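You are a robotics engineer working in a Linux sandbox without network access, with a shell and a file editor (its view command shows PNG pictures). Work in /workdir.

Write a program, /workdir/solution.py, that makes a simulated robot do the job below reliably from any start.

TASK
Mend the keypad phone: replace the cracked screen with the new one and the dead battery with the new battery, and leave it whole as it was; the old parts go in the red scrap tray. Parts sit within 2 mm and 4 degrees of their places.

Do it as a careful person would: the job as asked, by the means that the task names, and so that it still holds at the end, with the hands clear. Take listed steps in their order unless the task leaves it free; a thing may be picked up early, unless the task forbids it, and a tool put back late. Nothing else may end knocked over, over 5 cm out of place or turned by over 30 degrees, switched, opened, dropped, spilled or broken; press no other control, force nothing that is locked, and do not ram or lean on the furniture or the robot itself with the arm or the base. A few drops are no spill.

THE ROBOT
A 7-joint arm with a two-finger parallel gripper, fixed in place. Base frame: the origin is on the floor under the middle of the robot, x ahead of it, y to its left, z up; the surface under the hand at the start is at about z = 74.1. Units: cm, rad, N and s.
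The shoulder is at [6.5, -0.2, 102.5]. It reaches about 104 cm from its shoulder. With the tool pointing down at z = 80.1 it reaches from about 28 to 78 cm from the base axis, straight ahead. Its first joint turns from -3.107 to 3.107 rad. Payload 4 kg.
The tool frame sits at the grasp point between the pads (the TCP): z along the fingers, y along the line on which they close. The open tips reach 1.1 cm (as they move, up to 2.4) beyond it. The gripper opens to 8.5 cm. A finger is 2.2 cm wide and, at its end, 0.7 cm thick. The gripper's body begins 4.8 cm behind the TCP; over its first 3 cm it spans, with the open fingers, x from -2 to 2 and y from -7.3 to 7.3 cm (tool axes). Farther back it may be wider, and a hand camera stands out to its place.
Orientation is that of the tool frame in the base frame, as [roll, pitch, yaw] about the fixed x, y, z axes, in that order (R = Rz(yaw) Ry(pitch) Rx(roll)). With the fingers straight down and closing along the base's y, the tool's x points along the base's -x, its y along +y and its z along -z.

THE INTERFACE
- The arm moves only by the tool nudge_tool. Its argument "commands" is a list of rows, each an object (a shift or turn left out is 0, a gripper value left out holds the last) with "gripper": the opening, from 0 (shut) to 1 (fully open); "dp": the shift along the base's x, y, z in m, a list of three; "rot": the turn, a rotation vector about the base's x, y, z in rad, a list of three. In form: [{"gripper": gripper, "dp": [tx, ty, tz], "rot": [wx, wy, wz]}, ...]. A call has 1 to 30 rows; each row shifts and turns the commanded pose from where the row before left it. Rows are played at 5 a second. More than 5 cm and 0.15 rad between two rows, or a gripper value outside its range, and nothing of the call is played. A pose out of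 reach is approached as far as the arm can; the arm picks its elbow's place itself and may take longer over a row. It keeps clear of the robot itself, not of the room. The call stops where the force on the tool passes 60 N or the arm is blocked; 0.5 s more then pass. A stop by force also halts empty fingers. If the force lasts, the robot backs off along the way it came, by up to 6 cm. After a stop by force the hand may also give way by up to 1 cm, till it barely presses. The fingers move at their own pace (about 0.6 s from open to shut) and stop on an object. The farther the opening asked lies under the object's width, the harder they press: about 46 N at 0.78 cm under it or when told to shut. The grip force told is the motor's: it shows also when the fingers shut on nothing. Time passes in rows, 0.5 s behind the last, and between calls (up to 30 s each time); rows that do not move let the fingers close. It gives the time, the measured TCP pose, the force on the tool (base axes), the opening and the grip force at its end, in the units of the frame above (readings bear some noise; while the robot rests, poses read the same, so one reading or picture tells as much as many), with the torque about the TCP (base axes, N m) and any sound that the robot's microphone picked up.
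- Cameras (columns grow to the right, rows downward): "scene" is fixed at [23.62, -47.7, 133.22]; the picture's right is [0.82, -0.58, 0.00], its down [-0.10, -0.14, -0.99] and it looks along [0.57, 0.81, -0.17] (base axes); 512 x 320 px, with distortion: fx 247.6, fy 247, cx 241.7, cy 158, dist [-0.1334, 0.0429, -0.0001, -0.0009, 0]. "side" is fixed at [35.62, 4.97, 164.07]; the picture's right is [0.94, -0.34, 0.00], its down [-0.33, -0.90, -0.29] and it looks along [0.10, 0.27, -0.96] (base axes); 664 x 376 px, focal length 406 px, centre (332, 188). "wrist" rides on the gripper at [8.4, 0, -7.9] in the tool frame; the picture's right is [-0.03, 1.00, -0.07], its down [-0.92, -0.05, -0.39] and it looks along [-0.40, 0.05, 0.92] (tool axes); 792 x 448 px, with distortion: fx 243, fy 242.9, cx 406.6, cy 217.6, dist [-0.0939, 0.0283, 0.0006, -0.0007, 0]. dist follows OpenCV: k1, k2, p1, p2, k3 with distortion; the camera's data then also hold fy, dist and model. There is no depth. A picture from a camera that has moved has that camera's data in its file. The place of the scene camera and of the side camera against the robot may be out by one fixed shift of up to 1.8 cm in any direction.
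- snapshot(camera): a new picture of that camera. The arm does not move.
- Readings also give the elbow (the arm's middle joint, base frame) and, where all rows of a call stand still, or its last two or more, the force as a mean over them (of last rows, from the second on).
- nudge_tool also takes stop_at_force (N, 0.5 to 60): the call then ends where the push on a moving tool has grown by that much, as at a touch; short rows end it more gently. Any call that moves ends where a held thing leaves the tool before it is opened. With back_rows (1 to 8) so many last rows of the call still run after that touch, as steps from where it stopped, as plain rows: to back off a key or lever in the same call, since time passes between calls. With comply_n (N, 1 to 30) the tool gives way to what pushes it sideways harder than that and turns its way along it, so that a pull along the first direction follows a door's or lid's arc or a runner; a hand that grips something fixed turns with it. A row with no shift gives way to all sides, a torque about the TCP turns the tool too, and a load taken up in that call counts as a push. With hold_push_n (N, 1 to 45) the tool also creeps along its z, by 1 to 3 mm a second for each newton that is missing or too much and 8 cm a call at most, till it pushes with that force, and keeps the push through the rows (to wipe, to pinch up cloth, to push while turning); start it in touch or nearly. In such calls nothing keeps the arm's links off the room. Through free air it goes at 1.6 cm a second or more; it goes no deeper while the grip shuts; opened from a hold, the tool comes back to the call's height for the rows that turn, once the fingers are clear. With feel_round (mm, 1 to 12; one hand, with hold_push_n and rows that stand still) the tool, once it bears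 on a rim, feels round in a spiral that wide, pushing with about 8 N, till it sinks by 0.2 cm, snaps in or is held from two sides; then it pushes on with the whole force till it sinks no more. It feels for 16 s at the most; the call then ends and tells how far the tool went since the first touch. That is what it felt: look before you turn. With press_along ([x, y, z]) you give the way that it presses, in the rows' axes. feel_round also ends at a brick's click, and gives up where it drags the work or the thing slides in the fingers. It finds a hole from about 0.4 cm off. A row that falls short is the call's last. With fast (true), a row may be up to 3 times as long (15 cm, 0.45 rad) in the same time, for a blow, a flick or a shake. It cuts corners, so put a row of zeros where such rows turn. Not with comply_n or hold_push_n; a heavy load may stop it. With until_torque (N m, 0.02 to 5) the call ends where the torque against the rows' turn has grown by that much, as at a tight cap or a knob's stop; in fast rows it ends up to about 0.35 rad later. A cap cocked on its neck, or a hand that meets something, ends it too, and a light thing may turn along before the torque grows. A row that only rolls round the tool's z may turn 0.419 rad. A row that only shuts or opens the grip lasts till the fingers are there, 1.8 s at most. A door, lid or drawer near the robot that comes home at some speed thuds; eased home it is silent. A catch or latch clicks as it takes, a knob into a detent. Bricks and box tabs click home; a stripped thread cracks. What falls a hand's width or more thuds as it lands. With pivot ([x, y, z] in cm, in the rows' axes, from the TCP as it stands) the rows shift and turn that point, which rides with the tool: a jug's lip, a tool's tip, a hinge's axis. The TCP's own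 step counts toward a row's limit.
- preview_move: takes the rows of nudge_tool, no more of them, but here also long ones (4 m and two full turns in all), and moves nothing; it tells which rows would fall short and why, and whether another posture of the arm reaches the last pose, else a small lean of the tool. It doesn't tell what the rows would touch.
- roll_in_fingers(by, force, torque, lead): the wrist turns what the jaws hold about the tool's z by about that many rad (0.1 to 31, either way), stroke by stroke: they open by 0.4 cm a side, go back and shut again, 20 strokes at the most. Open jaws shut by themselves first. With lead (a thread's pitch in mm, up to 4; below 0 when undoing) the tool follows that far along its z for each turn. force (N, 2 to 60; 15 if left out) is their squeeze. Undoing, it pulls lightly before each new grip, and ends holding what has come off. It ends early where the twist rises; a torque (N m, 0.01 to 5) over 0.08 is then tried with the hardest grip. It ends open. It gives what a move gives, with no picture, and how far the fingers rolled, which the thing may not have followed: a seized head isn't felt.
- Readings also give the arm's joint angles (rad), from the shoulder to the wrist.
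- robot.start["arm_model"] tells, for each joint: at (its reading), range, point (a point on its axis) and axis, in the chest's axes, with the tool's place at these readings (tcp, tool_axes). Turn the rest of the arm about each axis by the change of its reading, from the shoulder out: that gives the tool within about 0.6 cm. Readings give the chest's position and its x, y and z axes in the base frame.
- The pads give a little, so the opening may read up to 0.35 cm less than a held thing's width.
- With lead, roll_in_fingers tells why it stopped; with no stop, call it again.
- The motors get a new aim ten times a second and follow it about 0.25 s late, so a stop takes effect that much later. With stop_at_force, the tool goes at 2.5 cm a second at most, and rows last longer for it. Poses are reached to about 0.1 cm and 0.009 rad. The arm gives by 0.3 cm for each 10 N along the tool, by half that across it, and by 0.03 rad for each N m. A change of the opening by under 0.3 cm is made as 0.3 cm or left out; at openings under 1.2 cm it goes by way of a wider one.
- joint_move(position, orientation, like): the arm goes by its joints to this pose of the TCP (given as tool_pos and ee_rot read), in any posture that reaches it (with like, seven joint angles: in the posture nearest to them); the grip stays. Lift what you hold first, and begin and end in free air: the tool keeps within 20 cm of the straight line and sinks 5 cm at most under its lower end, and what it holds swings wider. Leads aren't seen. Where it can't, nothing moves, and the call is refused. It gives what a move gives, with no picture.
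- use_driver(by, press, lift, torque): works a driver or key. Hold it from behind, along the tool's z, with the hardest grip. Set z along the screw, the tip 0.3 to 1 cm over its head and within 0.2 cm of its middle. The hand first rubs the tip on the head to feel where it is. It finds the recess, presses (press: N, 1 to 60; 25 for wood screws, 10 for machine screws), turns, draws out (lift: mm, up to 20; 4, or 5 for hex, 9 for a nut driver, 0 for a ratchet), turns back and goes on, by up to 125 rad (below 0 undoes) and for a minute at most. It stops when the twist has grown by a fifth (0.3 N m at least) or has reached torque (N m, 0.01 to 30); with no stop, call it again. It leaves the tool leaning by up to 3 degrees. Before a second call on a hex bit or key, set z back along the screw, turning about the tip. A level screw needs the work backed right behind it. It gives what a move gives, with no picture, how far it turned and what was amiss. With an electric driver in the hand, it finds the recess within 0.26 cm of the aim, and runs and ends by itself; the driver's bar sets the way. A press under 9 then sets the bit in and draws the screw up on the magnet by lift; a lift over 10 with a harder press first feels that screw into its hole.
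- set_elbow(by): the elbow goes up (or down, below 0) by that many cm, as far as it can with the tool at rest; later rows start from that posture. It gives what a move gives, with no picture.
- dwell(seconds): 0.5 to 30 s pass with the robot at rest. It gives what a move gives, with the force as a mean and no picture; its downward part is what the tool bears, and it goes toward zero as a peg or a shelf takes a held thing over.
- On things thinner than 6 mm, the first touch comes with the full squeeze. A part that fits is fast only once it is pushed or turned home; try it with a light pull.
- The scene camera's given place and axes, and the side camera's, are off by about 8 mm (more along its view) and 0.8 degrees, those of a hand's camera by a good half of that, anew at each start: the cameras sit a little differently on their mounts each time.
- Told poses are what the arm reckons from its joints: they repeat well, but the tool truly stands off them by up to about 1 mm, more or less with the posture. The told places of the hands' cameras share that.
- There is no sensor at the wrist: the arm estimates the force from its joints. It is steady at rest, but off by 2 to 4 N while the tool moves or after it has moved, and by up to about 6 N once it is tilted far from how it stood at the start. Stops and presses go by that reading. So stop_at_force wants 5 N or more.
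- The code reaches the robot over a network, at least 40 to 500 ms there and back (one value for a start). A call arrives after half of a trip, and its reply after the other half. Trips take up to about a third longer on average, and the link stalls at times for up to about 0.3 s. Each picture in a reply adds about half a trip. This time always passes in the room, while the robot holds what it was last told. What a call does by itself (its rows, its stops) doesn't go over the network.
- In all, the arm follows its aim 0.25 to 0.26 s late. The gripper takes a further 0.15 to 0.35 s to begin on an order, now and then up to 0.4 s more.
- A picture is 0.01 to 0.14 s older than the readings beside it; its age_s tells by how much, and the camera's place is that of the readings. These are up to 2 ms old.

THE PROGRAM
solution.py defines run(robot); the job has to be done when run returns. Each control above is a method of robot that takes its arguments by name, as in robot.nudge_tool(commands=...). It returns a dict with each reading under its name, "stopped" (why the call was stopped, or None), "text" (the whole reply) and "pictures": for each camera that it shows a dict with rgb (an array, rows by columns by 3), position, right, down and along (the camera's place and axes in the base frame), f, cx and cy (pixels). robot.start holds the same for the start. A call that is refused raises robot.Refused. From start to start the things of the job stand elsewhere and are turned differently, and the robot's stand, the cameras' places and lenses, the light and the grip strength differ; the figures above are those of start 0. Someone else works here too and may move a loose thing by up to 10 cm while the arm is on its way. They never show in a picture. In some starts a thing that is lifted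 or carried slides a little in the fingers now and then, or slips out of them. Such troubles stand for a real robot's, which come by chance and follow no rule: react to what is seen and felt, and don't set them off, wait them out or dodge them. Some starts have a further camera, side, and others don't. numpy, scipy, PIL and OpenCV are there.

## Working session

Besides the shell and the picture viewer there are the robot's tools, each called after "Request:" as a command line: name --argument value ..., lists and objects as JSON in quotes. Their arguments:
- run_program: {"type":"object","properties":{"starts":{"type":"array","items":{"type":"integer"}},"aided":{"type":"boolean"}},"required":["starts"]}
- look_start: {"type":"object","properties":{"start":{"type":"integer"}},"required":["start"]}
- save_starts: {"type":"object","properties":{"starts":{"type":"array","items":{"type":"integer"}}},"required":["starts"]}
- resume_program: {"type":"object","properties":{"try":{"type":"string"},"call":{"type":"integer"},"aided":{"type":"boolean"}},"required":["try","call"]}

Start 0 reads:
time_s: 0.0
tool_pos: [20.78, 31.34, 110.09]
ee_rot: [3.142, 0.0, 3.142]
force: [0.0, 0.0, 0.0]
wrist_torque: [0.0, 0.0, 0.0]
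finger_gap: 8.53
finger_force: 0.0
joint angles: [1.119, 0.08, -0.009, 1.597, 0.0, 1.463, 2.016]
elbow: [8.0, 2.84, 144.4]
chest position: [-0.0, -0.02, 102.47]
chest axes: [[1.0, 0.0001, 0.0], [-0.0001, 1.0, 0.0], [0.0, 0.0, 1.0]]
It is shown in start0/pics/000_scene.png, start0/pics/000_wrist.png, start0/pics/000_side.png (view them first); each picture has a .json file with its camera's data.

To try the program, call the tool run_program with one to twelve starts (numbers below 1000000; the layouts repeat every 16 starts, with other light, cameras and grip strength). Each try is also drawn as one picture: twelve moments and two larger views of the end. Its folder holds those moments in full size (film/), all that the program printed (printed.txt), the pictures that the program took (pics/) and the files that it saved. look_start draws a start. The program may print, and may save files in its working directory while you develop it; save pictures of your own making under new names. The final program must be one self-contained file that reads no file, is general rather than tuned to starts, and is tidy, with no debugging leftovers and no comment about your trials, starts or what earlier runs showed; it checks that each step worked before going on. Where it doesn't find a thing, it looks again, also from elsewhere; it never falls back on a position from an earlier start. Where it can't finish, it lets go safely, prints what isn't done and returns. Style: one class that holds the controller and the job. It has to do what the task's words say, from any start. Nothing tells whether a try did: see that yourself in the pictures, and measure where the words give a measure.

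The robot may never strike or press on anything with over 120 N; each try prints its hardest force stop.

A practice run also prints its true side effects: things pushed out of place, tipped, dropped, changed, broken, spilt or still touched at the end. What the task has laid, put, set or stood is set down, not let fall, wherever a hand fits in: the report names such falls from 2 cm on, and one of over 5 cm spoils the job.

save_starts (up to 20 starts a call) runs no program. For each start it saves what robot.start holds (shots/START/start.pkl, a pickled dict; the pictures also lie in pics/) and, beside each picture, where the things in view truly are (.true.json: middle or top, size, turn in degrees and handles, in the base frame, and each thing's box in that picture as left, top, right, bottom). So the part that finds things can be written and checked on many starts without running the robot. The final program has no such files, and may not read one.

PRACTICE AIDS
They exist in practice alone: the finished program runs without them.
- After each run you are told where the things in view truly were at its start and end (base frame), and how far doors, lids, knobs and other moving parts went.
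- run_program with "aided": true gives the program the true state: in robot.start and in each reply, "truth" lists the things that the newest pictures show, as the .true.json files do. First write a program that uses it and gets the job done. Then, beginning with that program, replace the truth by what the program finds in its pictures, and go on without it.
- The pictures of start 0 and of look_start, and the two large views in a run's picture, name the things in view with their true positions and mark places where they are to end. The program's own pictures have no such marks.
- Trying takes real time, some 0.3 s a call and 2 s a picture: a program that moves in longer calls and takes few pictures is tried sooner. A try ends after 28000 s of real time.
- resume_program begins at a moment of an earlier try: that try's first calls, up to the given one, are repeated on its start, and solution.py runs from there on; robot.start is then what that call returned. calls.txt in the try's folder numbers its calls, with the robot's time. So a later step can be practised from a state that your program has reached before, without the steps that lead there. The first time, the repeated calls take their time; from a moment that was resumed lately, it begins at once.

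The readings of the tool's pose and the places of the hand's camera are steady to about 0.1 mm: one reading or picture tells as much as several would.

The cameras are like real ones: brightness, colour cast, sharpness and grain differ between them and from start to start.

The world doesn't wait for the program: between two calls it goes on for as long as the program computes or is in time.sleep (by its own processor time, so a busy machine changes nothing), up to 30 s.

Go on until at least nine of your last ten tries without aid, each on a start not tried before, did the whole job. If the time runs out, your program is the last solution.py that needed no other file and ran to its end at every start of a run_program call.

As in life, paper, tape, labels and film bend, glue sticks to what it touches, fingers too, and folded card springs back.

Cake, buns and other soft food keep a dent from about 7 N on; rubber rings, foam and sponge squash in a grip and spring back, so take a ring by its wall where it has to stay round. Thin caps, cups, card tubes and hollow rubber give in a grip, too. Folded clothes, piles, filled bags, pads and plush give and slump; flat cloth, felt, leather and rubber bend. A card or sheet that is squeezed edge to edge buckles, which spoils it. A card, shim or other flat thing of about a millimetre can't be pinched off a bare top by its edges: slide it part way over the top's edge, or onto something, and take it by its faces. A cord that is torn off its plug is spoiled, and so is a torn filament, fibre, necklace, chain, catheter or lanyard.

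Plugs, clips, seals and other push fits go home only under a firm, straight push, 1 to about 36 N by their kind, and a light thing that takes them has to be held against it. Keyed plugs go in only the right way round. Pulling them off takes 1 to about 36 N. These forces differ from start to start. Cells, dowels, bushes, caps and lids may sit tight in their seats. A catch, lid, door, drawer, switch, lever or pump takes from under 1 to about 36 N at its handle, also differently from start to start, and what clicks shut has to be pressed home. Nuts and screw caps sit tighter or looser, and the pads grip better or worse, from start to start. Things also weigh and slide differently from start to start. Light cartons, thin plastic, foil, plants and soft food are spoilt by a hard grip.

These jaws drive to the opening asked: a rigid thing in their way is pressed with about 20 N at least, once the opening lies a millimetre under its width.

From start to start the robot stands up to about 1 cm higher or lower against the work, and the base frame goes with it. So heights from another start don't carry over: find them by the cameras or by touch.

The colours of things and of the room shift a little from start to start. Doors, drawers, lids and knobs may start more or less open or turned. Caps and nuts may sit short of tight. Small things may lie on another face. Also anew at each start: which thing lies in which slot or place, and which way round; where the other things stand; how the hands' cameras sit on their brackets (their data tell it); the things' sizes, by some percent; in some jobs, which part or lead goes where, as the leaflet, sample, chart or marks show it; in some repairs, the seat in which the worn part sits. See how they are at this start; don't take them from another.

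```bash
cd /workdir; ls -laR . | head -50; cat start0/pics/*.json; nproc; free -g; python3 -c "import cv2, numpy, scipy; print(cv2.__version__, numpy.__version__, scipy.__version__)"
```

```text
.:
total 16
drwxr-xr-x  4 agent agent 4096 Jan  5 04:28 .
drwxr-xr-x 22 root  root  4096 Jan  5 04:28 ..
drwxr-xr-x  2 agent agent 4096 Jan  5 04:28 pics
drwxr-xr-x  3 agent agent 4096 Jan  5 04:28 start0

./pics:
total 8
drwxr-xr-x 2 agent agent 4096 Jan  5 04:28 .
drwxr-xr-x 4 agent agent 4096 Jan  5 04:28 ..

./start0:
total 12
drwxr-xr-x 3 agent agent 4096 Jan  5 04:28 .
drwxr-xr-x 4 agent agent 4096 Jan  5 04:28 ..
drwxr-xr-x 2 agent agent 4096 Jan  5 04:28 pics

./start0/pics:
total 952
drwxr-xr-x 2 agent agent   4096 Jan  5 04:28 .
drwxr-xr-x 3 agent agent   4096 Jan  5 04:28 ..
-rw-r--r-- 1 agent agent    276 Jan  1  1970 000_scene.json
-rw-r--r-- 1 agent agent 223176 Jan  1  1970 000_scene.png
-rw-r--r-- 1 agent agent    193 Jan  1  1970 000_side.json
-rw-r--r-- 1 agent agent 340196 Jan  1  1970 000_side.png
-rw-r--r-- 1 agent agent    274 Jan  1  1970 000_wrist.json
-rw-r--r-- 1 agent agent 381375 Jan  1  1970 000_wrist.png
{"position": [23.62, -47.7, 133.22], "right": [0.8176, -0.5758, 0.0], "down": [-0.0956, -0.1358, -0.9861], "along": [0.5678, 0.8063, -0.1661], "f": 247.6, "cx": 241.7, "cy": 158.0, "fy": 247.0, "dist": [-0.1334, 0.0429, -0.0001, -0.0009, 0], "model": "radial", "age_s": 0.101}{"position": [35.62, 4.97, 164.07], "right": [0.939, -0.3438, 0.0], "down": [-0.3289, -0.8982, -0.2918], "along": [0.1003, 0.274, -0.9565], "f": 405.9, "cx": 332.0, "cy": 188.0, "age_s": 0.115}{"position": [12.33, 31.44, 118.12], "right": [0.0292, 0.9973, 0.0684], "down": [0.9179, -0.0539, 0.3932], "along": [0.3957, 0.0513, -0.917], "f": 243.0, "cx": 406.6, "cy": 217.6, "fy": 242.9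, "dist": [-0.0939, 0.0283, 0.0006, -0.0007, 0], "model": "radial", "age_s": 0.024}2
               total        used        free      shared  buff/cache   available
Mem:               3           0           3           0           0           3
Swap:              0           0           0
4.12.0 2.3.5 1.16.1
```

View /workdir/start0/pics/000_scene.png

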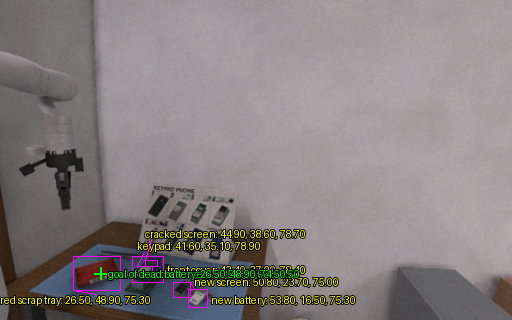

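View /workdir/start0/pics/000_wrist.png

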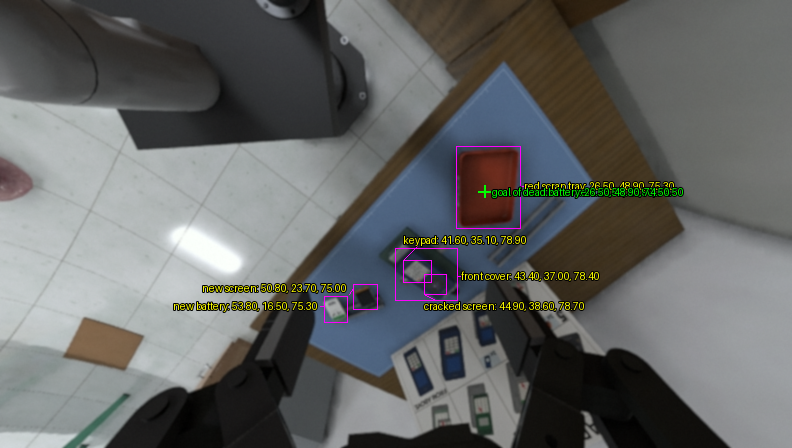

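View /workdir/start0/pics/000_side.png

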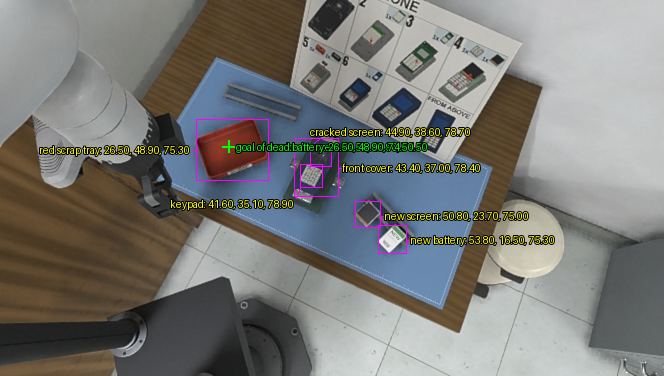

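Request:
save_starts --starts '[0,1,2,3,4,5,6,7,8,9,10,11,12,13,14,15]'

```text
shots/0: start.pkl, pics/000_scene.true.json, pics/000_wrist.true.json, pics/000_side.true.json
shots/1: start.pkl, pics/000_scene.true.json, pics/000_wrist.true.json, pics/000_side.true.json
shots/2: start.pkl, pics/000_scene.true.json, pics/000_wrist.true.json, pics/000_side.true.json
shots/3: start.pkl, pics/000_scene.true.json, pics/000_wrist.true.json, pics/000_side.true.json
shots/4: start.pkl, pics/000_scene.true.json, pics/000_wrist.true.json, pics/000_side.true.json
shots/5: start.pkl, pics/000_scene.true.json, pics/000_wrist.true.json, pics/000_side.true.json
shots/6: start.pkl, pics/000_scene.true.json, pics/000_wrist.true.json, pics/000_side.true.json
shots/7: start.pkl, pics/000_scene.true.json, pics/000_wrist.true.json, pics/000_side.true.json
shots/8: start.pkl, pics/000_scene.true.json, pics/000_wrist.true.json, pics/000_side.true.json
shots/9: start.pkl, pics/000_scene.true.json, pics/000_wrist.true.json, pics/000_side.true.json
shots/10: start.pkl, pics/000_scene.true.json, pics/000_wrist.true.json, pics/000_side.true.json
shots/11: start.pkl, pics/000_scene.true.json, pics/000_wrist.true.json, pics/000_side.true.json
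shots/12: start.pkl, pics/000_scene.true.json, pics/000_wrist.true.json, pics/000_side.true.json
shots/13: start.pkl, pics/000_scene.true.json, pics/000_wrist.true.json, pics/000_side.true.json
shots/14: start.pkl, pics/000_scene.true.json, pics/000_wrist.true.json, pics/000_side.true.json
shots/15: start.pkl, pics/000_scene.true.json, pics/000_wrist.true.json, pics/000_side.true.json
```

```bash
cd /workdir; ls shots/0/pics; cat shots/0/pics/000_side.true.json; echo; python3 -c "
import pickle
s=pickle.load(open('shots/0/start.pkl','rb'))
for k,v in s.items():
    if k=='pictures':
        for c,p in v.items():
            print(c,{a:(b if a!='rgb' else b.shape) for a,b in p.items()})
    else: print(k,v)
"
```

```text
000_scene.json
000_scene.png
000_scene.true.json
000_side.json
000_side.png
000_side.true.json
000_wrist.json
000_wrist.png
000_wrist.true.json
{"time_s": 0.0, "things": [{"name": "new battery", "centre": [53.8, 16.5, 75.3], "size": [3.5, 5.3, 0.8], "yaw": -67.0, "tilt": 17, "foot_top_z": [74.1, 76.4], "box": [378, 225, 406, 253]}, {"name": "new screen", "centre": [50.8, 23.7, 75.0], "size": [3.9, 4.5, 0.4], "yaw": -68.0, "tilt": 17, "foot_top_z": [74.1, 75.9], "box": [355, 201, 380, 227]}, {"name": "keypad", "centre": [41.6, 35.1, 78.9], "size": [4.1, 4.6, 0.9], "yaw": -44.0, "tilt": 0, "foot_top_z": [78.5, 79.3], "box": [300, 164, 322, 187]}, {"name": "front cover", "centre": [43.4, 37.0, 78.4], "size": [5.5, 12.5, 1.7], "yaw": -44.0, "tilt": 0, "foot_top_z": [77.5, 79.2], "box": [294, 138, 338, 196]}, {"name": "cracked screen", "centre": [44.9, 38.6, 78.7], "size": [3.9, 4.5, 0.4], "yaw": -44.0, "tilt": 0, "foot_top_z": [78.5, 78.9], "box": [310, 146, 331, 166]}, {"name": "scrap tray", "top": [26.5, 48.9, 74.5], "size": [13.9, 10.3], "yaw": 3.0}, {"name":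 "red scrap tray", "centre": [26.5, 48.9, 75.3], "size": [14.5, 10.9, 2.4], "yaw": 3.0, "tilt": 0, "foot_top_z": [74.1, 76.5], "box": [196, 119, 268, 180]}]}
stopped None
text time_s: 0.0
tool_pos: [20.78, 31.34, 110.09]
ee_rot: [3.142, 0.0, 3.142]
force: [0.0, 0.0, 0.0]
wrist_torque: [0.0, 0.0, 0.0]
finger_gap: 8.53
finger_force: 0.0
joint angles: [1.119, 0.08, -0.009, 1.597, 0.0, 1.463, 2.016]
elbow: [8.0, 2.84, 144.4]
chest position: [-0.0, -0.02, 102.47]
chest axes: [[1.0, 0.0001, 0.0], [-0.0001, 1.0, 0.0], [0.0, 0.0, 1.0]]
time_s 0.0
tool_pos [20.78, 31.34, 110.09]
ee_rot [3.142, 0.0, 3.142]
force [0.0, 0.0, 0.0]
wrist_torque [0.0, 0.0, 0.0]
finger_gap 8.53
finger_force 0.0
joint angles [1.119, 0.08, -0.009, 1.597, 0.0, 1.463, 2.016]
elbow [8.0, 2.84, 144.4]
chest position [-0.0, -0.02, 102.47]
chest axes [[1.0, 0.0001, 0.0], [-0.0001, 1.0, 0.0], [0.0, 0.0, 1.0]]
scene {'position': array([ 23.62, -47.7 , 133.22]), 'right': array([ 0.8176, -0.5758,  0.    ]), 'down': array([-0.0956, -0.1358, -0.9861]), 'along': array([ 0.5678,  0.8063, -0.1661]), 'f': 247.6, 'cx': 241.7, 'cy': 158.0, 'fy': 247.0, 'dist': array([-1.334e-01,  4.290e-02, -1.000e-04, -9.000e-04,  0.000e+00]), 'model': 'radial', 'age_s': 0.101, 'rgb': (320, 512, 3)}
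wrist {'position': array([ 12.33,  31.44, 118.12]), 'right': array([0.0292, 0.9973, 0.0684]), 'down': array([ 0.9179, -0.0539,  0.3932]), 'along': array([ 0.3957,  0.0513, -0.917 ]), 'f': 243.0, 'cx': 406.6, 'cy': 217.6, 'fy': 242.9, 'dist': array([-0.0939,  0.0283,  0.0006, -0.0007,  0.    ]), 'model': 'radial', 'age_s': 0.024, 'rgb': (448, 792, 3)}
side {'position': array([ 35.62,   4.97, 164.07]), 'right': array([ 0.939 , -0.3438,  0.    ]), 'down': array([-0.3289, -0.8982, -0.2918]), 'along': array([ 0.1003,  0.274 , -0.9565]), 'f': 405.9, 'cx': 332.0, 'cy': 188.0, 'age_s': 0.115, 'rgb': (376, 664, 3)}
arm_model {'at': [1.11806, 0.08116, -0.00803, 1.59767, 0.0, 1.46259, 2.01568], 'range': [[-3.05433, 3.05433], [-2.19911, 2.19911], [-3.05433, 3.05433], [0.03491, 2.53073], [-3.05433, 3.05433], [-2.04204, 2.04204], [-3.05433, 3.05433]], 'point': [[6.0, 0.0, -12.84], [6.48, -0.24, 0.0], [7.8, 1.02, 20.97], [7.97, 2.82, 41.94], [16.31, 21.8, 39.69], [20.83, 31.32, 38.55], [20.8, 31.34, 21.81]], 'axis': [[0.0, 0.0, 1.0], [-0.8992, 0.4375, 0.0], [-0.0354, -0.0728, -0.9967], [-0.9027, 0.4303, 0.0007], [-0.4277, -0.8975, 0.1077], [-0.9027, 0.4303, 0.0006], [0.0004, -0.0005, 1.0]], 'slides': [False, False, False, False, False, False, False], 'tcp': [20.8, 31.34, 7.6], 'tool_axes': [[-1.0, -0.0002, 0.0004], [-0.0002, 1.0, 0.0005], [-0.0004, 0.0005, -1.0]]}
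```

```bash
cd /workdir; python3 -c "
import pickle,json,glob
for i in range(16):
    s=pickle.load(open(f'shots/{i}/start.pkl','rb'))
    print('---',i,s['tool_pos'],s['ee_rot'],s['joint angles'],list(s['pictures']), [ (p['rgb'].shape,p['f']) for p in s['pictures'].values()])
    seen={}
    for f in glob.glob(f'shots/{i}/pics/*.true.json'):
        for t in json.load(open(f))['things']:
            t.pop('box',None); seen[t['name']]=t
    for n in sorted(seen): print('  ',seen[n])
"
```

```text
--- 0 [20.78, 31.34, 110.09] [3.142, 0.0, 3.142] [1.119, 0.08, -0.009, 1.597, 0.0, 1.463, 2.016] ['scene', 'wrist', 'side'] [((320, 512, 3), 247.6), ((448, 792, 3), 243.0), ((376, 664, 3), 405.9)]
   {'name': 'cracked screen', 'centre': [44.9, 38.6, 78.7], 'size': [3.9, 4.5, 0.4], 'yaw': -44.0, 'tilt': 0, 'foot_top_z': [78.5, 78.9]}
   {'name': 'front cover', 'centre': [43.4, 37.0, 78.4], 'size': [5.5, 12.5, 1.7], 'yaw': -44.0, 'tilt': 0, 'foot_top_z': [77.5, 79.2]}
   {'name': 'keypad', 'centre': [41.6, 35.1, 78.9], 'size': [4.1, 4.6, 0.9], 'yaw': -44.0, 'tilt': 0, 'foot_top_z': [78.5, 79.3]}
   {'name': 'new battery', 'centre': [53.8, 16.5, 75.3], 'size': [3.5, 5.3, 0.8], 'yaw': -67.0, 'tilt': 17, 'foot_top_z': [74.1, 76.4]}
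   {'name': 'new screen', 'centre': [50.8, 23.7, 75.0], 'size': [3.9, 4.5, 0.4], 'yaw': -68.0, 'tilt': 17, 'foot_top_z': [74.1, 75.9]}
   {'name': 'red scrap tray', 'centre': [26.5, 48.9, 75.3], 'size': [14.5, 10.9, 2.4], 'yaw': 3.0, 'tilt': 0, 'foot_top_z': [74.1, 76.5]}
   {'name': 'scrap tray', 'top': [26.5, 48.9, 74.5], 'size': [13.9, 10.3], 'yaw': 3.0}
--- 1 [45.76, 29.35, 103.3] [3.14, 0.002, -3.141] [0.504, 0.468, -0.209, 1.302, 0.096, 1.381, 2.431] ['scene', 'wrist', 'side'] [((320, 512, 3), 302.8), ((448, 792, 3), 207.3), ((376, 664, 3), 451.8)]
   {'name': 'cracked screen', 'centre': [55.3, 50.6, 78.8], 'size': [4.0, 4.6, 0.5], 'yaw': -49.0, 'tilt': 0, 'foot_top_z': [78.5, 79.0]}
   {'name': 'front cover', 'centre': [53.6, 49.2, 78.4], 'size': [5.6, 12.7, 1.7], 'yaw': -49.0, 'tilt': 0, 'foot_top_z': [77.6, 79.3]}
   {'name': 'keypad', 'centre': [51.6, 47.4, 79.0], 'size': [4.2, 4.7, 0.9], 'yaw': -49.0, 'tilt': 0, 'foot_top_z': [78.5, 79.4]}
   {'name': 'new battery', 'centre': [61.7, 34.1, 75.1], 'size': [3.6, 5.4, 0.8], 'yaw': -26.0, 'tilt': 11, 'foot_top_z': [74.1, 76.1]}
   {'name': 'new screen', 'centre': [55.0, 37.4, 75.0], 'size': [4.0, 4.6, 0.5], 'yaw': -25.0, 'tilt': 19, 'foot_top_z': [74.1, 75.8]}
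   {'name': 'red scrap tray', 'centre': [38.7, 58.0, 75.4], 'size': [14.9, 11.0, 2.5], 'yaw': -78.0, 'tilt': 0, 'foot_top_z': [74.1, 76.6]}
   {'name': 'scrap tray', 'top': [38.7, 58.0, 74.5], 'size': [14.3, 10.4], 'yaw': -78.0}
   {'name': 'spares rest', 'centre': [59.1, 30.5, 74.7], 'size': [12.6, 3.3, 1.1], 'yaw': -52.0, 'tilt': 0, 'foot_top_z': [74.1, 75.2]}
--- 2 [20.14, 31.76, 110.91] [-3.142, 0.0, 3.142] [1.143, 0.082, -0.005, 1.571, 0.0, 1.491, 1.993] ['scene', 'wrist', 'side'] [((320, 512, 3), 254.5), ((448, 792, 3), 251.5), ((376, 664, 3), 516.5)]
   {'name': 'cracked screen', 'centre': [46.0, 55.1, 78.4], 'size': [4.3, 4.9, 0.5], 'yaw': -44.0, 'tilt': 0, 'foot_top_z': [78.2, 78.7]}
   {'name': 'front cover', 'centre': [44.3, 53.4, 78.1], 'size': [6.0, 13.7, 1.9], 'yaw': -44.0, 'tilt': 0, 'foot_top_z': [77.1, 79.0]}
   {'name': 'keypad', 'centre': [42.3, 51.3, 78.7], 'size': [4.5, 5.0, 1.0], 'yaw': -44.0, 'tilt': 0, 'foot_top_z': [78.2, 79.2]}
   {'name': 'new battery', 'centre': [65.1, 41.0, 74.1], 'size': [3.9, 5.8, 0.9], 'yaw': -55.0, 'tilt': 0, 'foot_top_z': [73.7, 74.5]}
   {'name': 'new screen', 'centre': [61.0, 47.1, 74.8], 'size': [4.3, 4.9, 0.5], 'yaw': -56.0, 'tilt': 15, 'foot_top_z': [73.7, 75.9]}
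   {'name': 'scrap tray', 'top': [16.1, 66.2, 74.1], 'size': [15.2, 10.2], 'yaw': -34.0}
--- 3 [45.9, -3.18, 105.52] [-3.14, 0.002, 3.14] [2.135, -0.763, 1.414, 1.6, 0.757, 1.656, 2.442] ['scene', 'wrist', 'side'] [((320, 512, 3), 248.1), ((448, 792, 3), 230.6), ((376, 664, 3), 435.4)]
   {'name': 'cracked screen', 'centre': [53.9, 44.0, 77.7], 'size': [3.8, 4.3, 0.4], 'yaw': -54.0, 'tilt': 0, 'foot_top_z': [77.4, 77.9]}
   {'name': 'front cover', 'centre': [52.2, 42.7, 77.3], 'size': [5.3, 12.0, 1.6], 'yaw': -54.0, 'tilt': 0, 'foot_top_z': [76.5, 78.1]}
   {'name': 'keypad', 'centre': [50.2, 41.2, 77.9], 'size': [3.9, 4.4, 0.8], 'yaw': -54.0, 'tilt': 0, 'foot_top_z': [77.4, 78.3]}
   {'name': 'new battery', 'centre': [74.6, 19.9, 74.5], 'size': [3.4, 5.1, 0.8], 'yaw': -57.0, 'tilt': 20, 'foot_top_z': [73.1, 75.9]}
   {'name': 'new screen', 'centre': [70.3, 26.6, 73.3], 'size': [3.8, 4.3, 0.4], 'yaw': -58.0, 'tilt': 0, 'foot_top_z': [73.1, 73.6]}
   {'name': 'scrap tray', 'top': [27.9, 60.9, 73.5], 'size': [14.9, 10.0], 'yaw': -51.0}
   {'name': 'spares rest', 'centre': [68.6, 18.9, 73.7], 'size': [13.9, 3.6, 1.1], 'yaw': -12.0, 'tilt': 0, 'foot_top_z': [73.1, 74.2]}
--- 4 [38.08, 25.42, 111.0] [-3.141, 0.0, 3.141] [0.613, 0.23, -0.072, 1.389, 0.016, 1.522, 2.459] ['scene', 'wrist', 'side'] [((320, 512, 3), 227.1), ((448, 792, 3), 214.3), ((376, 664, 3), 502.0)]
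   {'name': 'cracked screen', 'centre': [49.8, 31.0, 79.5], 'size': [3.7, 4.3, 0.4], 'yaw': -56.0, 'tilt': 0, 'foot_top_z': [79.3, 79.7]}
   {'name': 'front cover', 'centre': [48.0, 29.8, 79.2], 'size': [5.2, 11.9, 1.6], 'yaw': -56.0, 'tilt': 0, 'foot_top_z': [78.4, 80.0]}
   {'name': 'keypad', 'centre': [45.9, 28.4, 79.7], 'size': [3.9, 4.4, 0.8], 'yaw': -56.0, 'tilt': 0, 'foot_top_z': [79.3, 80.1]}
   {'name': 'new battery', 'centre': [62.1, 7.0, 75.4], 'size': [3.4, 5.0, 0.7], 'yaw': -56.0, 'tilt': 0, 'foot_top_z': [75.0, 75.7]}
   {'name': 'new screen', 'centre': [57.9, 13.2, 76.1], 'size': [3.7, 4.3, 0.4], 'yaw': -58.0, 'tilt': 19, 'foot_top_z': [75.0, 77.2]}
   {'name': 'parts rest', 'centre': [41.2, 48.5, 77.0], 'size': [19.7, 3.9, 1.0], 'yaw': -82.0, 'tilt': 90, 'foot_top_z': [75.0, 78.9]}
   {'name': 'red scrap tray', 'centre': [25.6, 45.4, 76.1], 'size': [14.7, 11.4, 2.3], 'yaw': -71.0, 'tilt': 0, 'foot_top_z': [75.0, 77.3]}
   {'name': 'scrap tray', 'top': [25.6, 45.4, 75.4], 'size': [14.1, 10.8], 'yaw': -71.0}
   {'name': 'spares rest', 'centre': [60.5, 14.3, 75.5], 'size': [12.7, 3.3, 1.0], 'yaw': -109.0, 'tilt': 0, 'foot_top_z': [75.0, 76.0]}
--- 5 [45.99, 1.51, 104.7] [3.142, 0.0, 3.14] [-0.806, 0.794, -1.691, 1.566, 0.791, 1.658, 2.295] ['scene', 'wrist', 'side'] [((320, 512, 3), 218.7), ((448, 792, 3), 234.5), ((376, 664, 3), 447.2)]
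   {'name': 'cracked screen', 'centre': [46.5, 43.4, 78.8], 'size': [4.3, 4.9, 0.5], 'yaw': -45.0, 'tilt': 0, 'foot_top_z': [78.6, 79.1]}
   {'name': 'front cover', 'centre': [44.8, 41.7, 78.4], 'size': [6.0, 13.8, 1.9], 'yaw': -45.0, 'tilt': 0, 'foot_top_z': [77.5, 79.4]}
   {'name': 'keypad', 'centre': [42.7, 39.7, 79.0], 'size': [4.5, 5.1, 1.0], 'yaw': -45.0, 'tilt': 0, 'foot_top_z': [78.6, 79.5]}
   {'name': 'new battery', 'centre': [62.3, 20.6, 75.3], 'size': [3.9, 5.8, 0.9], 'yaw': -35.0, 'tilt': 14, 'foot_top_z': [74.0, 76.6]}
   {'name': 'new screen', 'centre': [55.8, 25.0, 74.3], 'size': [4.3, 4.9, 0.5], 'yaw': -34.0, 'tilt': 0, 'foot_top_z': [74.1, 74.6]}
   {'name': 'scrap tray', 'top': [27.9, 54.6, 74.5], 'size': [14.7, 11.2], 'yaw': -61.0}
   {'name': 'spares rest', 'centre': [62.6, 25.0, 74.6], 'size': [13.4, 3.5, 1.0], 'yaw': -60.0, 'tilt': 0, 'foot_top_z': [74.1, 75.0]}
--- 6 [47.51, -1.87, 102.16] [-3.14, 0.0, 3.141] [0.857, 0.661, 1.562, 1.637, -0.661, 1.511, -2.395] ['scene', 'wrist', 'side'] [((320, 512, 3), 270.5), ((448, 792, 3), 204.6), ((376, 664, 3), 516.5)]
   {'name': 'cracked screen', 'centre': [49.5, 44.6, 79.5], 'size': [3.9, 4.5, 0.4], 'yaw': -48.0, 'tilt': 0, 'foot_top_z': [79.3, 79.7]}
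   {'name': 'front cover', 'centre': [47.9, 43.1, 79.2], 'size': [5.5, 12.5, 1.7], 'yaw': -48.0, 'tilt': 0, 'foot_top_z': [78.3, 80.0]}
   {'name': 'keypad', 'centre': [45.9, 41.3, 79.7], 'size': [4.1, 4.6, 0.9], 'yaw': -48.0, 'tilt': 0, 'foot_top_z': [79.3, 80.2]}
   {'name': 'new battery', 'centre': [57.6, 13.3, 75.3], 'size': [3.5, 5.3, 0.8], 'yaw': -86.0, 'tilt': 0, 'foot_top_z': [74.9, 75.7]}
   {'name': 'new screen', 'centre': [56.9, 21.3, 76.1], 'size': [3.9, 4.5, 0.4], 'yaw': -86.0, 'tilt': 0, 'foot_top_z': [75.9, 76.3]}
   {'name': 'scrap tray', 'top': [32.5, 51.7, 75.3], 'size': [14.4, 10.6], 'yaw': -25.0}
   {'name': 'spares rest', 'centre': [59.2, 18.9, 75.4], 'size': [13.7, 3.6, 0.9], 'yaw': -34.0, 'tilt': 0, 'foot_top_z': [74.9, 75.9]}
--- 7 [25.23, 38.51, 107.02] [3.14, -0.002, 3.138] [1.065, 0.29, -0.054, 1.436, 0.014, 1.414, 2.019] ['scene', 'wrist', 'side'] [((320, 512, 3), 242.7), ((448, 792, 3), 239.4), ((376, 664, 3), 516.5)]
   {'name': 'cracked screen', 'centre': [55.0, 42.7, 77.8], 'size': [3.9, 4.4, 0.4], 'yaw': -47.0, 'tilt': 0, 'foot_top_z': [77.6, 78.0]}
   {'name': 'front cover', 'centre': [53.4, 41.2, 77.5], 'size': [5.4, 12.4, 1.7], 'yaw': -47.0, 'tilt': 0, 'foot_top_z': [76.6, 78.3]}
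   {'name': 'keypad', 'centre': [51.5, 39.5, 78.0], 'size': [4.1, 4.5, 0.9], 'yaw': -47.0, 'tilt': 0, 'foot_top_z': [77.6, 78.4]}
   {'name': 'new battery', 'centre': [64.5, 14.8, 73.6], 'size': [3.5, 5.2, 0.8], 'yaw': -60.0, 'tilt': 0, 'foot_top_z': [73.2, 74.0]}
   {'name': 'new screen', 'centre': [60.7, 21.5, 73.4], 'size': [3.9, 4.4, 0.4], 'yaw': -60.0, 'tilt': 0, 'foot_top_z': [73.2, 73.7]}
   {'name': 'red scrap tray', 'centre': [33.5, 60.7, 74.5], 'size': [14.9, 10.5, 2.5], 'yaw': -47.0, 'tilt': 0, 'foot_top_z': [73.2, 75.7]}
   {'name': 'scrap tray', 'top': [33.5, 60.7, 73.6], 'size': [14.3, 10.0], 'yaw': -47.0}
--- 8 [45.41, 7.16, 109.83] [-3.141, 0.0, 3.141] [-0.578, 0.396, -1.131, 1.428, 0.356, 1.539, 2.609] ['scene', 'wrist', 'side'] [((320, 512, 3), 284.0), ((448, 792, 3), 212.4), ((376, 664, 3), 461.0)]
   {'name': 'cracked screen', 'centre': [40.6, 41.4, 78.7], 'size': [4.2, 4.8, 0.5], 'yaw': -45.0, 'tilt': 0, 'foot_top_z': [78.5, 78.9]}
   {'name': 'front cover', 'centre': [38.9, 39.8, 78.3], 'size': [5.9, 13.4, 1.8], 'yaw': -45.0, 'tilt': 0, 'foot_top_z': [77.4, 79.2]}
   {'name': 'keypad', 'centre': [36.9, 37.8, 78.9], 'size': [4.4, 4.9, 0.9], 'yaw': -45.0, 'tilt': 0, 'foot_top_z': [78.5, 79.4]}
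   {'name': 'new battery', 'centre': [47.0, 22.5, 74.4], 'size': [3.8, 5.7, 0.8], 'yaw': -22.0, 'tilt': 0, 'foot_top_z': [74.0, 74.8]}
   {'name': 'new screen', 'centre': [39.6, 25.4, 75.2], 'size': [4.2, 4.8, 0.5], 'yaw': -22.0, 'tilt': 0, 'foot_top_z': [75.0, 75.5]}
   {'name': 'scrap tray', 'top': [13.6, 55.8, 74.4], 'size': [14.8, 10.0], 'yaw': -31.0}
   {'name': 'spares rest', 'centre': [44.2, 29.5, 74.5], 'size': [13.6, 3.6, 1.0], 'yaw': 29.0, 'tilt': 0, 'foot_top_z': [74.0, 75.0]}
--- 9 [11.64, 44.44, 103.65] [-3.141, 0.0, -3.141] [1.436, 0.346, -0.007, 1.464, 0.002, 1.332, 1.7] ['scene', 'wrist', 'side'] [((320, 512, 3), 257.2), ((448, 792, 3), 261.3), ((376, 664, 3), 376.0)]
   {'name': 'cracked screen', 'centre': [48.5, 39.9, 78.4], 'size': [3.8, 4.4, 0.4], 'yaw': -43.0, 'tilt': 0, 'foot_top_z': [78.2, 78.7]}
   {'name': 'front cover', 'centre': [47.0, 38.3, 78.1], 'size': [5.4, 12.3, 1.7], 'yaw': -43.0, 'tilt': 0, 'foot_top_z': [77.3, 78.9]}
   {'name': 'keypad', 'centre': [45.3, 36.4, 78.6], 'size': [4.0, 4.5, 0.9], 'yaw': -43.0, 'tilt': 0, 'foot_top_z': [78.2, 79.1]}
   {'name': 'new battery', 'centre': [58.1, 20.9, 74.9], 'size': [3.5, 5.2, 0.8], 'yaw': -34.0, 'tilt': 12, 'foot_top_z': [73.8, 75.9]}
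   {'name': 'new screen', 'centre': [50.1, 27.2, 75.0], 'size': [3.8, 4.4, 0.4], 'yaw': -16.0, 'tilt': 0, 'foot_top_z': [74.8, 75.3]}
   {'name': 'parts rest', 'centre': [34.6, 60.6, 74.4], 'size': [20.2, 4.0, 1.0], 'yaw': -36.0, 'tilt': 0, 'foot_top_z': [73.9, 74.8]}
   {'name': 'red scrap tray', 'centre': [30.4, 42.4, 75.2], 'size': [14.8, 10.8, 2.6], 'yaw': 1.0, 'tilt': 0, 'foot_top_z': [73.9, 76.4]}
   {'name': 'scrap tray', 'top': [30.4, 42.4, 74.3], 'size': [14.2, 10.2], 'yaw': 1.0}
--- 10 [17.52, 42.47, 104.52] [3.142, 0.0, -3.142] [1.299, 0.323, -0.005, 1.47, 0.002, 1.349, 1.838] ['scene', 'wrist', 'side'] [((320, 512, 3), 299.9), ((448, 792, 3), 244.6), ((376, 664, 3), 516.5)]
   {'name': 'cracked screen', 'centre': [68.9, 30.5, 78.9], 'size': [4.3, 5.0, 0.5], 'yaw': -58.0, 'tilt': 0, 'foot_top_z': [78.6, 79.1]}
   {'name': 'front cover', 'centre': [66.8, 29.2, 78.5], 'size': [6.0, 13.8, 1.9], 'yaw': -58.0, 'tilt': 0, 'foot_top_z': [77.6, 79.4]}
   {'name': 'keypad', 'centre': [64.4, 27.6, 79.1], 'size': [4.5, 5.1, 1.0], 'yaw': -58.0, 'tilt': 0, 'foot_top_z': [78.6, 79.6]}
   {'name': 'new battery', 'centre': [72.8, 9.9, 75.6], 'size': [3.9, 5.8, 0.9], 'yaw': -71.0, 'tilt': 0, 'foot_top_z': [75.1, 76.0]}
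   {'name': 'new screen', 'centre': [70.1, 17.5, 74.4], 'size': [4.3, 5.0, 0.5], 'yaw': -71.0, 'tilt': 0, 'foot_top_z': [74.1, 74.6]}
   {'name': 'scrap tray', 'top': [51.9, 42.7, 74.5], 'size': [13.6, 10.6], 'yaw': -24.0}
--- 11 [33.15, 31.85, 108.77] [-3.141, 0.0, 3.14] [0.805, 0.258, -0.077, 1.424, 0.019, 1.461, 2.258] ['scene', 'wrist', 'side'] [((320, 512, 3), 305.7), ((448, 792, 3), 261.0), ((376, 664, 3), 471.5)]
   {'name': 'cracked screen', 'centre': [40.6, 50.6, 78.7], 'size': [3.8, 4.4, 0.4], 'yaw': -32.0, 'tilt': 0, 'foot_top_z': [78.5, 78.9]}
   {'name': 'front cover', 'centre': [39.4, 48.8, 78.4], 'size': [5.4, 12.3, 1.7], 'yaw': -32.0, 'tilt': 0, 'foot_top_z': [77.5, 79.2]}
   {'name': 'keypad', 'centre': [38.0, 46.6, 78.9], 'size': [4.0, 4.5, 0.9], 'yaw': -32.0, 'tilt': 0, 'foot_top_z': [78.5, 79.3]}
   {'name': 'new battery', 'centre': [59.7, 48.1, 75.4], 'size': [3.5, 5.2, 0.8], 'yaw': -55.0, 'tilt': 19, 'foot_top_z': [74.1, 76.7]}
   {'name': 'new screen', 'centre': [55.0, 54.4, 75.4], 'size': [3.8, 4.4, 0.4], 'yaw': -54.0, 'tilt': 0, 'foot_top_z': [75.2, 75.6]}
   {'name': 'red scrap tray', 'centre': [19.0, 49.5, 75.3], 'size': [15.5, 11.5, 2.3], 'yaw': -52.0, 'tilt': 0, 'foot_top_z': [74.1, 76.5]}
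   {'name': 'scrap tray', 'top': [19.0, 49.5, 74.5], 'size': [14.9, 10.9], 'yaw': -52.0}
--- 12 [23.48, 39.49, 101.14] [-3.142, 0.0, -3.14] [1.134, 0.328, -0.023, 1.574, 0.007, 1.239, 1.984] ['scene', 'wrist', 'side'] [((320, 512, 3), 249.5), ((448, 792, 3), 221.7), ((376, 664, 3), 444.6)]
   {'name': 'cracked screen', 'centre': [44.5, 53.9, 77.9], 'size': [4.1, 4.7, 0.5], 'yaw': -31.0, 'tilt': 0, 'foot_top_z': [77.7, 78.1]}
   {'name': 'front cover', 'centre': [43.3, 51.9, 77.5], 'size': [5.8, 13.1, 1.8], 'yaw': -31.0, 'tilt': 0, 'foot_top_z': [76.6, 78.4]}
   {'name': 'keypad', 'centre': [41.9, 49.5, 78.1], 'size': [4.3, 4.8, 0.9], 'yaw': -31.0, 'tilt': 0, 'foot_top_z': [77.7, 78.6]}
   {'name': 'new battery', 'centre': [63.9, 46.6, 74.7], 'size': [3.7, 5.5, 0.8], 'yaw': -52.0, 'tilt': 0, 'foot_top_z': [74.3, 75.1]}
   {'name': 'new screen', 'centre': [59.0, 52.9, 74.5], 'size': [4.1, 4.7, 0.5], 'yaw': -52.0, 'tilt': 0, 'foot_top_z': [74.3, 74.8]}
   {'name': 'parts rest', 'centre': [29.5, 67.9, 73.8], 'size': [17.8, 3.6, 1.1], 'yaw': -30.0, 'tilt': 0, 'foot_top_z': [73.2, 74.3]}
   {'name': 'red scrap tray', 'centre': [17.6, 59.6, 74.5], 'size': [14.3, 11.8, 2.6], 'yaw': -31.0, 'tilt': 0, 'foot_top_z': [73.2, 75.9]}
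   {'name': 'scrap tray', 'top': [17.6, 59.6, 73.6], 'size': [13.8, 11.2], 'yaw': -31.0}
--- 13 [45.78, 4.0, 104.49] [-3.142, 0.0, 3.141] [-0.66, 0.424, -1.11, 1.573, 0.386, 1.384, 2.655] ['scene', 'wrist', 'side'] [((320, 512, 3), 206.0), ((448, 792, 3), 238.5), ((376, 664, 3), 516.5)]
   {'name': 'cracked screen', 'centre': [45.6, 43.0, 77.8], 'size': [4.3, 5.0, 0.5], 'yaw': -51.0, 'tilt': 0, 'foot_top_z': [77.5, 78.0]}
   {'name': 'front cover', 'centre': [43.7, 41.4, 77.4], 'size': [6.0, 13.8, 1.9], 'yaw': -51.0, 'tilt': 0, 'foot_top_z': [76.5, 78.3]}
   {'name': 'keypad', 'centre': [41.4, 39.6, 78.0], 'size': [4.5, 5.1, 1.0], 'yaw': -51.0, 'tilt': 0, 'foot_top_z': [77.5, 78.5]}
   {'name': 'new battery', 'centre': [58.1, 10.5, 74.0], 'size': [3.9, 5.8, 0.9], 'yaw': -63.0, 'tilt': 11, 'foot_top_z': [73.0, 74.9]}
   {'name': 'new screen', 'centre': [54.0, 17.6, 73.3], 'size': [4.3, 5.0, 0.5], 'yaw': -61.0, 'tilt': 0, 'foot_top_z': [73.0, 73.5]}
   {'name': 'scrap tray', 'top': [26.9, 54.9, 73.4], 'size': [15.3, 11.1], 'yaw': -23.0}
   {'name': 'spares rest', 'centre': [53.2, 8.3, 73.5], 'size': [13.9, 3.6, 1.0], 'yaw': -44.0, 'tilt': 0, 'foot_top_z': [73.0, 74.0]}
--- 14 [44.79, 10.12, 105.46] [-3.14, 0.0, 3.141] [-0.51, 0.429, -1.131, 1.545, 0.393, 1.419, 2.494] ['scene', 'wrist', 'side'] [((320, 512, 3), 216.8), ((448, 792, 3), 206.2), ((376, 664, 3), 492.4)]
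   {'name': 'cracked screen', 'centre': [42.6, 44.9, 78.1], 'size': [3.8, 4.4, 0.4], 'yaw': -46.0, 'tilt': 0, 'foot_top_z': [77.9, 78.4]}
   {'name': 'front cover', 'centre': [41.1, 43.4, 77.8], 'size': [5.4, 12.3, 1.7], 'yaw': -46.0, 'tilt': 0, 'foot_top_z': [77.0, 78.6]}
   {'name': 'keypad', 'centre': [39.2, 41.6, 78.4], 'size': [4.0, 4.5, 0.9], 'yaw': -46.0, 'tilt': 0, 'foot_top_z': [77.9, 78.8]}
   {'name': 'new battery', 'centre': [63.5, 23.9, 74.0], 'size': [3.5, 5.2, 0.8], 'yaw': -7.0, 'tilt': 0, 'foot_top_z': [73.6, 74.3]}
   {'name': 'new screen', 'centre': [55.7, 24.6, 74.4], 'size': [3.8, 4.4, 0.4], 'yaw': -6.0, 'tilt': 15, 'foot_top_z': [73.6, 75.3]}
   {'name': 'scrap tray', 'top': [20.0, 63.7, 74.0], 'size': [13.8, 10.6], 'yaw': -55.0}
   {'name': 'spares rest', 'centre': [61.8, 19.3, 74.1], 'size': [13.3, 3.5, 1.0], 'yaw': -26.0, 'tilt': 0, 'foot_top_z': [73.6, 74.5]}
--- 15 [54.03, 5.76, 100.72] [3.141, 0.0, 3.14] [-0.414, 0.618, -0.944, 1.382, 0.497, 1.388, 2.613] ['scene', 'wrist', 'side'] [((320, 512, 3), 243.7), ((448, 792, 3), 235.4), ((376, 664, 3), 451.8)]
   {'name': 'cracked screen', 'centre': [54.0, 32.3, 77.7], 'size': [4.0, 4.6, 0.5], 'yaw': -53.0, 'tilt': 0, 'foot_top_z': [77.4, 77.9]}
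   {'name': 'front cover', 'centre': [52.2, 31.0, 77.3], 'size': [5.6, 12.9, 1.7], 'yaw': -53.0, 'tilt': 0, 'foot_top_z': [76.4, 78.2]}
   {'name': 'keypad', 'centre': [50.0, 29.3, 77.9], 'size': [4.2, 4.7, 0.9], 'yaw': -53.0, 'tilt': 0, 'foot_top_z': [77.4, 78.3]}
   {'name': 'new battery', 'centre': [78.0, 15.3, 74.1], 'size': [3.6, 5.4, 0.8], 'yaw': -25.0, 'tilt': 14, 'foot_top_z': [73.0, 75.2]}
   {'name': 'new screen', 'centre': [71.5, 18.5, 73.3], 'size': [4.0, 4.6, 0.5], 'yaw': -26.0, 'tilt': 0, 'foot_top_z': [73.0, 73.5]}
   {'name': 'scrap tray', 'top': [38.7, 40.4, 73.4], 'size': [14.3, 11.0], 'yaw': -1.0}
   {'name': 'spares rest', 'centre': [74.6, 22.2, 73.5], 'size': [12.3, 3.2, 1.0], 'yaw': -55.0, 'tilt': 0, 'foot_top_z': [73.0, 74.0]}
```

```bash
cd /workdir; mkdir -p tmp; python3 -c "
import pickle,cv2,numpy as np
for cam in ['side','wrist','scene']:
    ims=[]
    for i in range(16):
        s=pickle.load(open(f'shots/{i}/start.pkl','rb'))
        im=cv2.resize(s['pictures'][cam]['rgb'][:,:,::-1],(500,283),interpolation=cv2.INTER_AREA).copy()
        cv2.putText(im,str(i),(5,20),0,0.7,(0,255,255),2)
        ims.append(im)
    cv2.imwrite(f'tmp/m_{cam}.png',np.vstack([np.hstack(ims[r*4:r*4+4]) for r in range(4)]))
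s=pickle.load(open(f'shots/0/start.pkl','rb'))
cv2.imwrite('tmp/a.png',cv2.resize(s['pictures']['side']['rgb'][0:280,170:540,::-1],None,fx=4,fy=4,interpolation=cv2.INTER_CUBIC))
"
```

```text
(no output)
```

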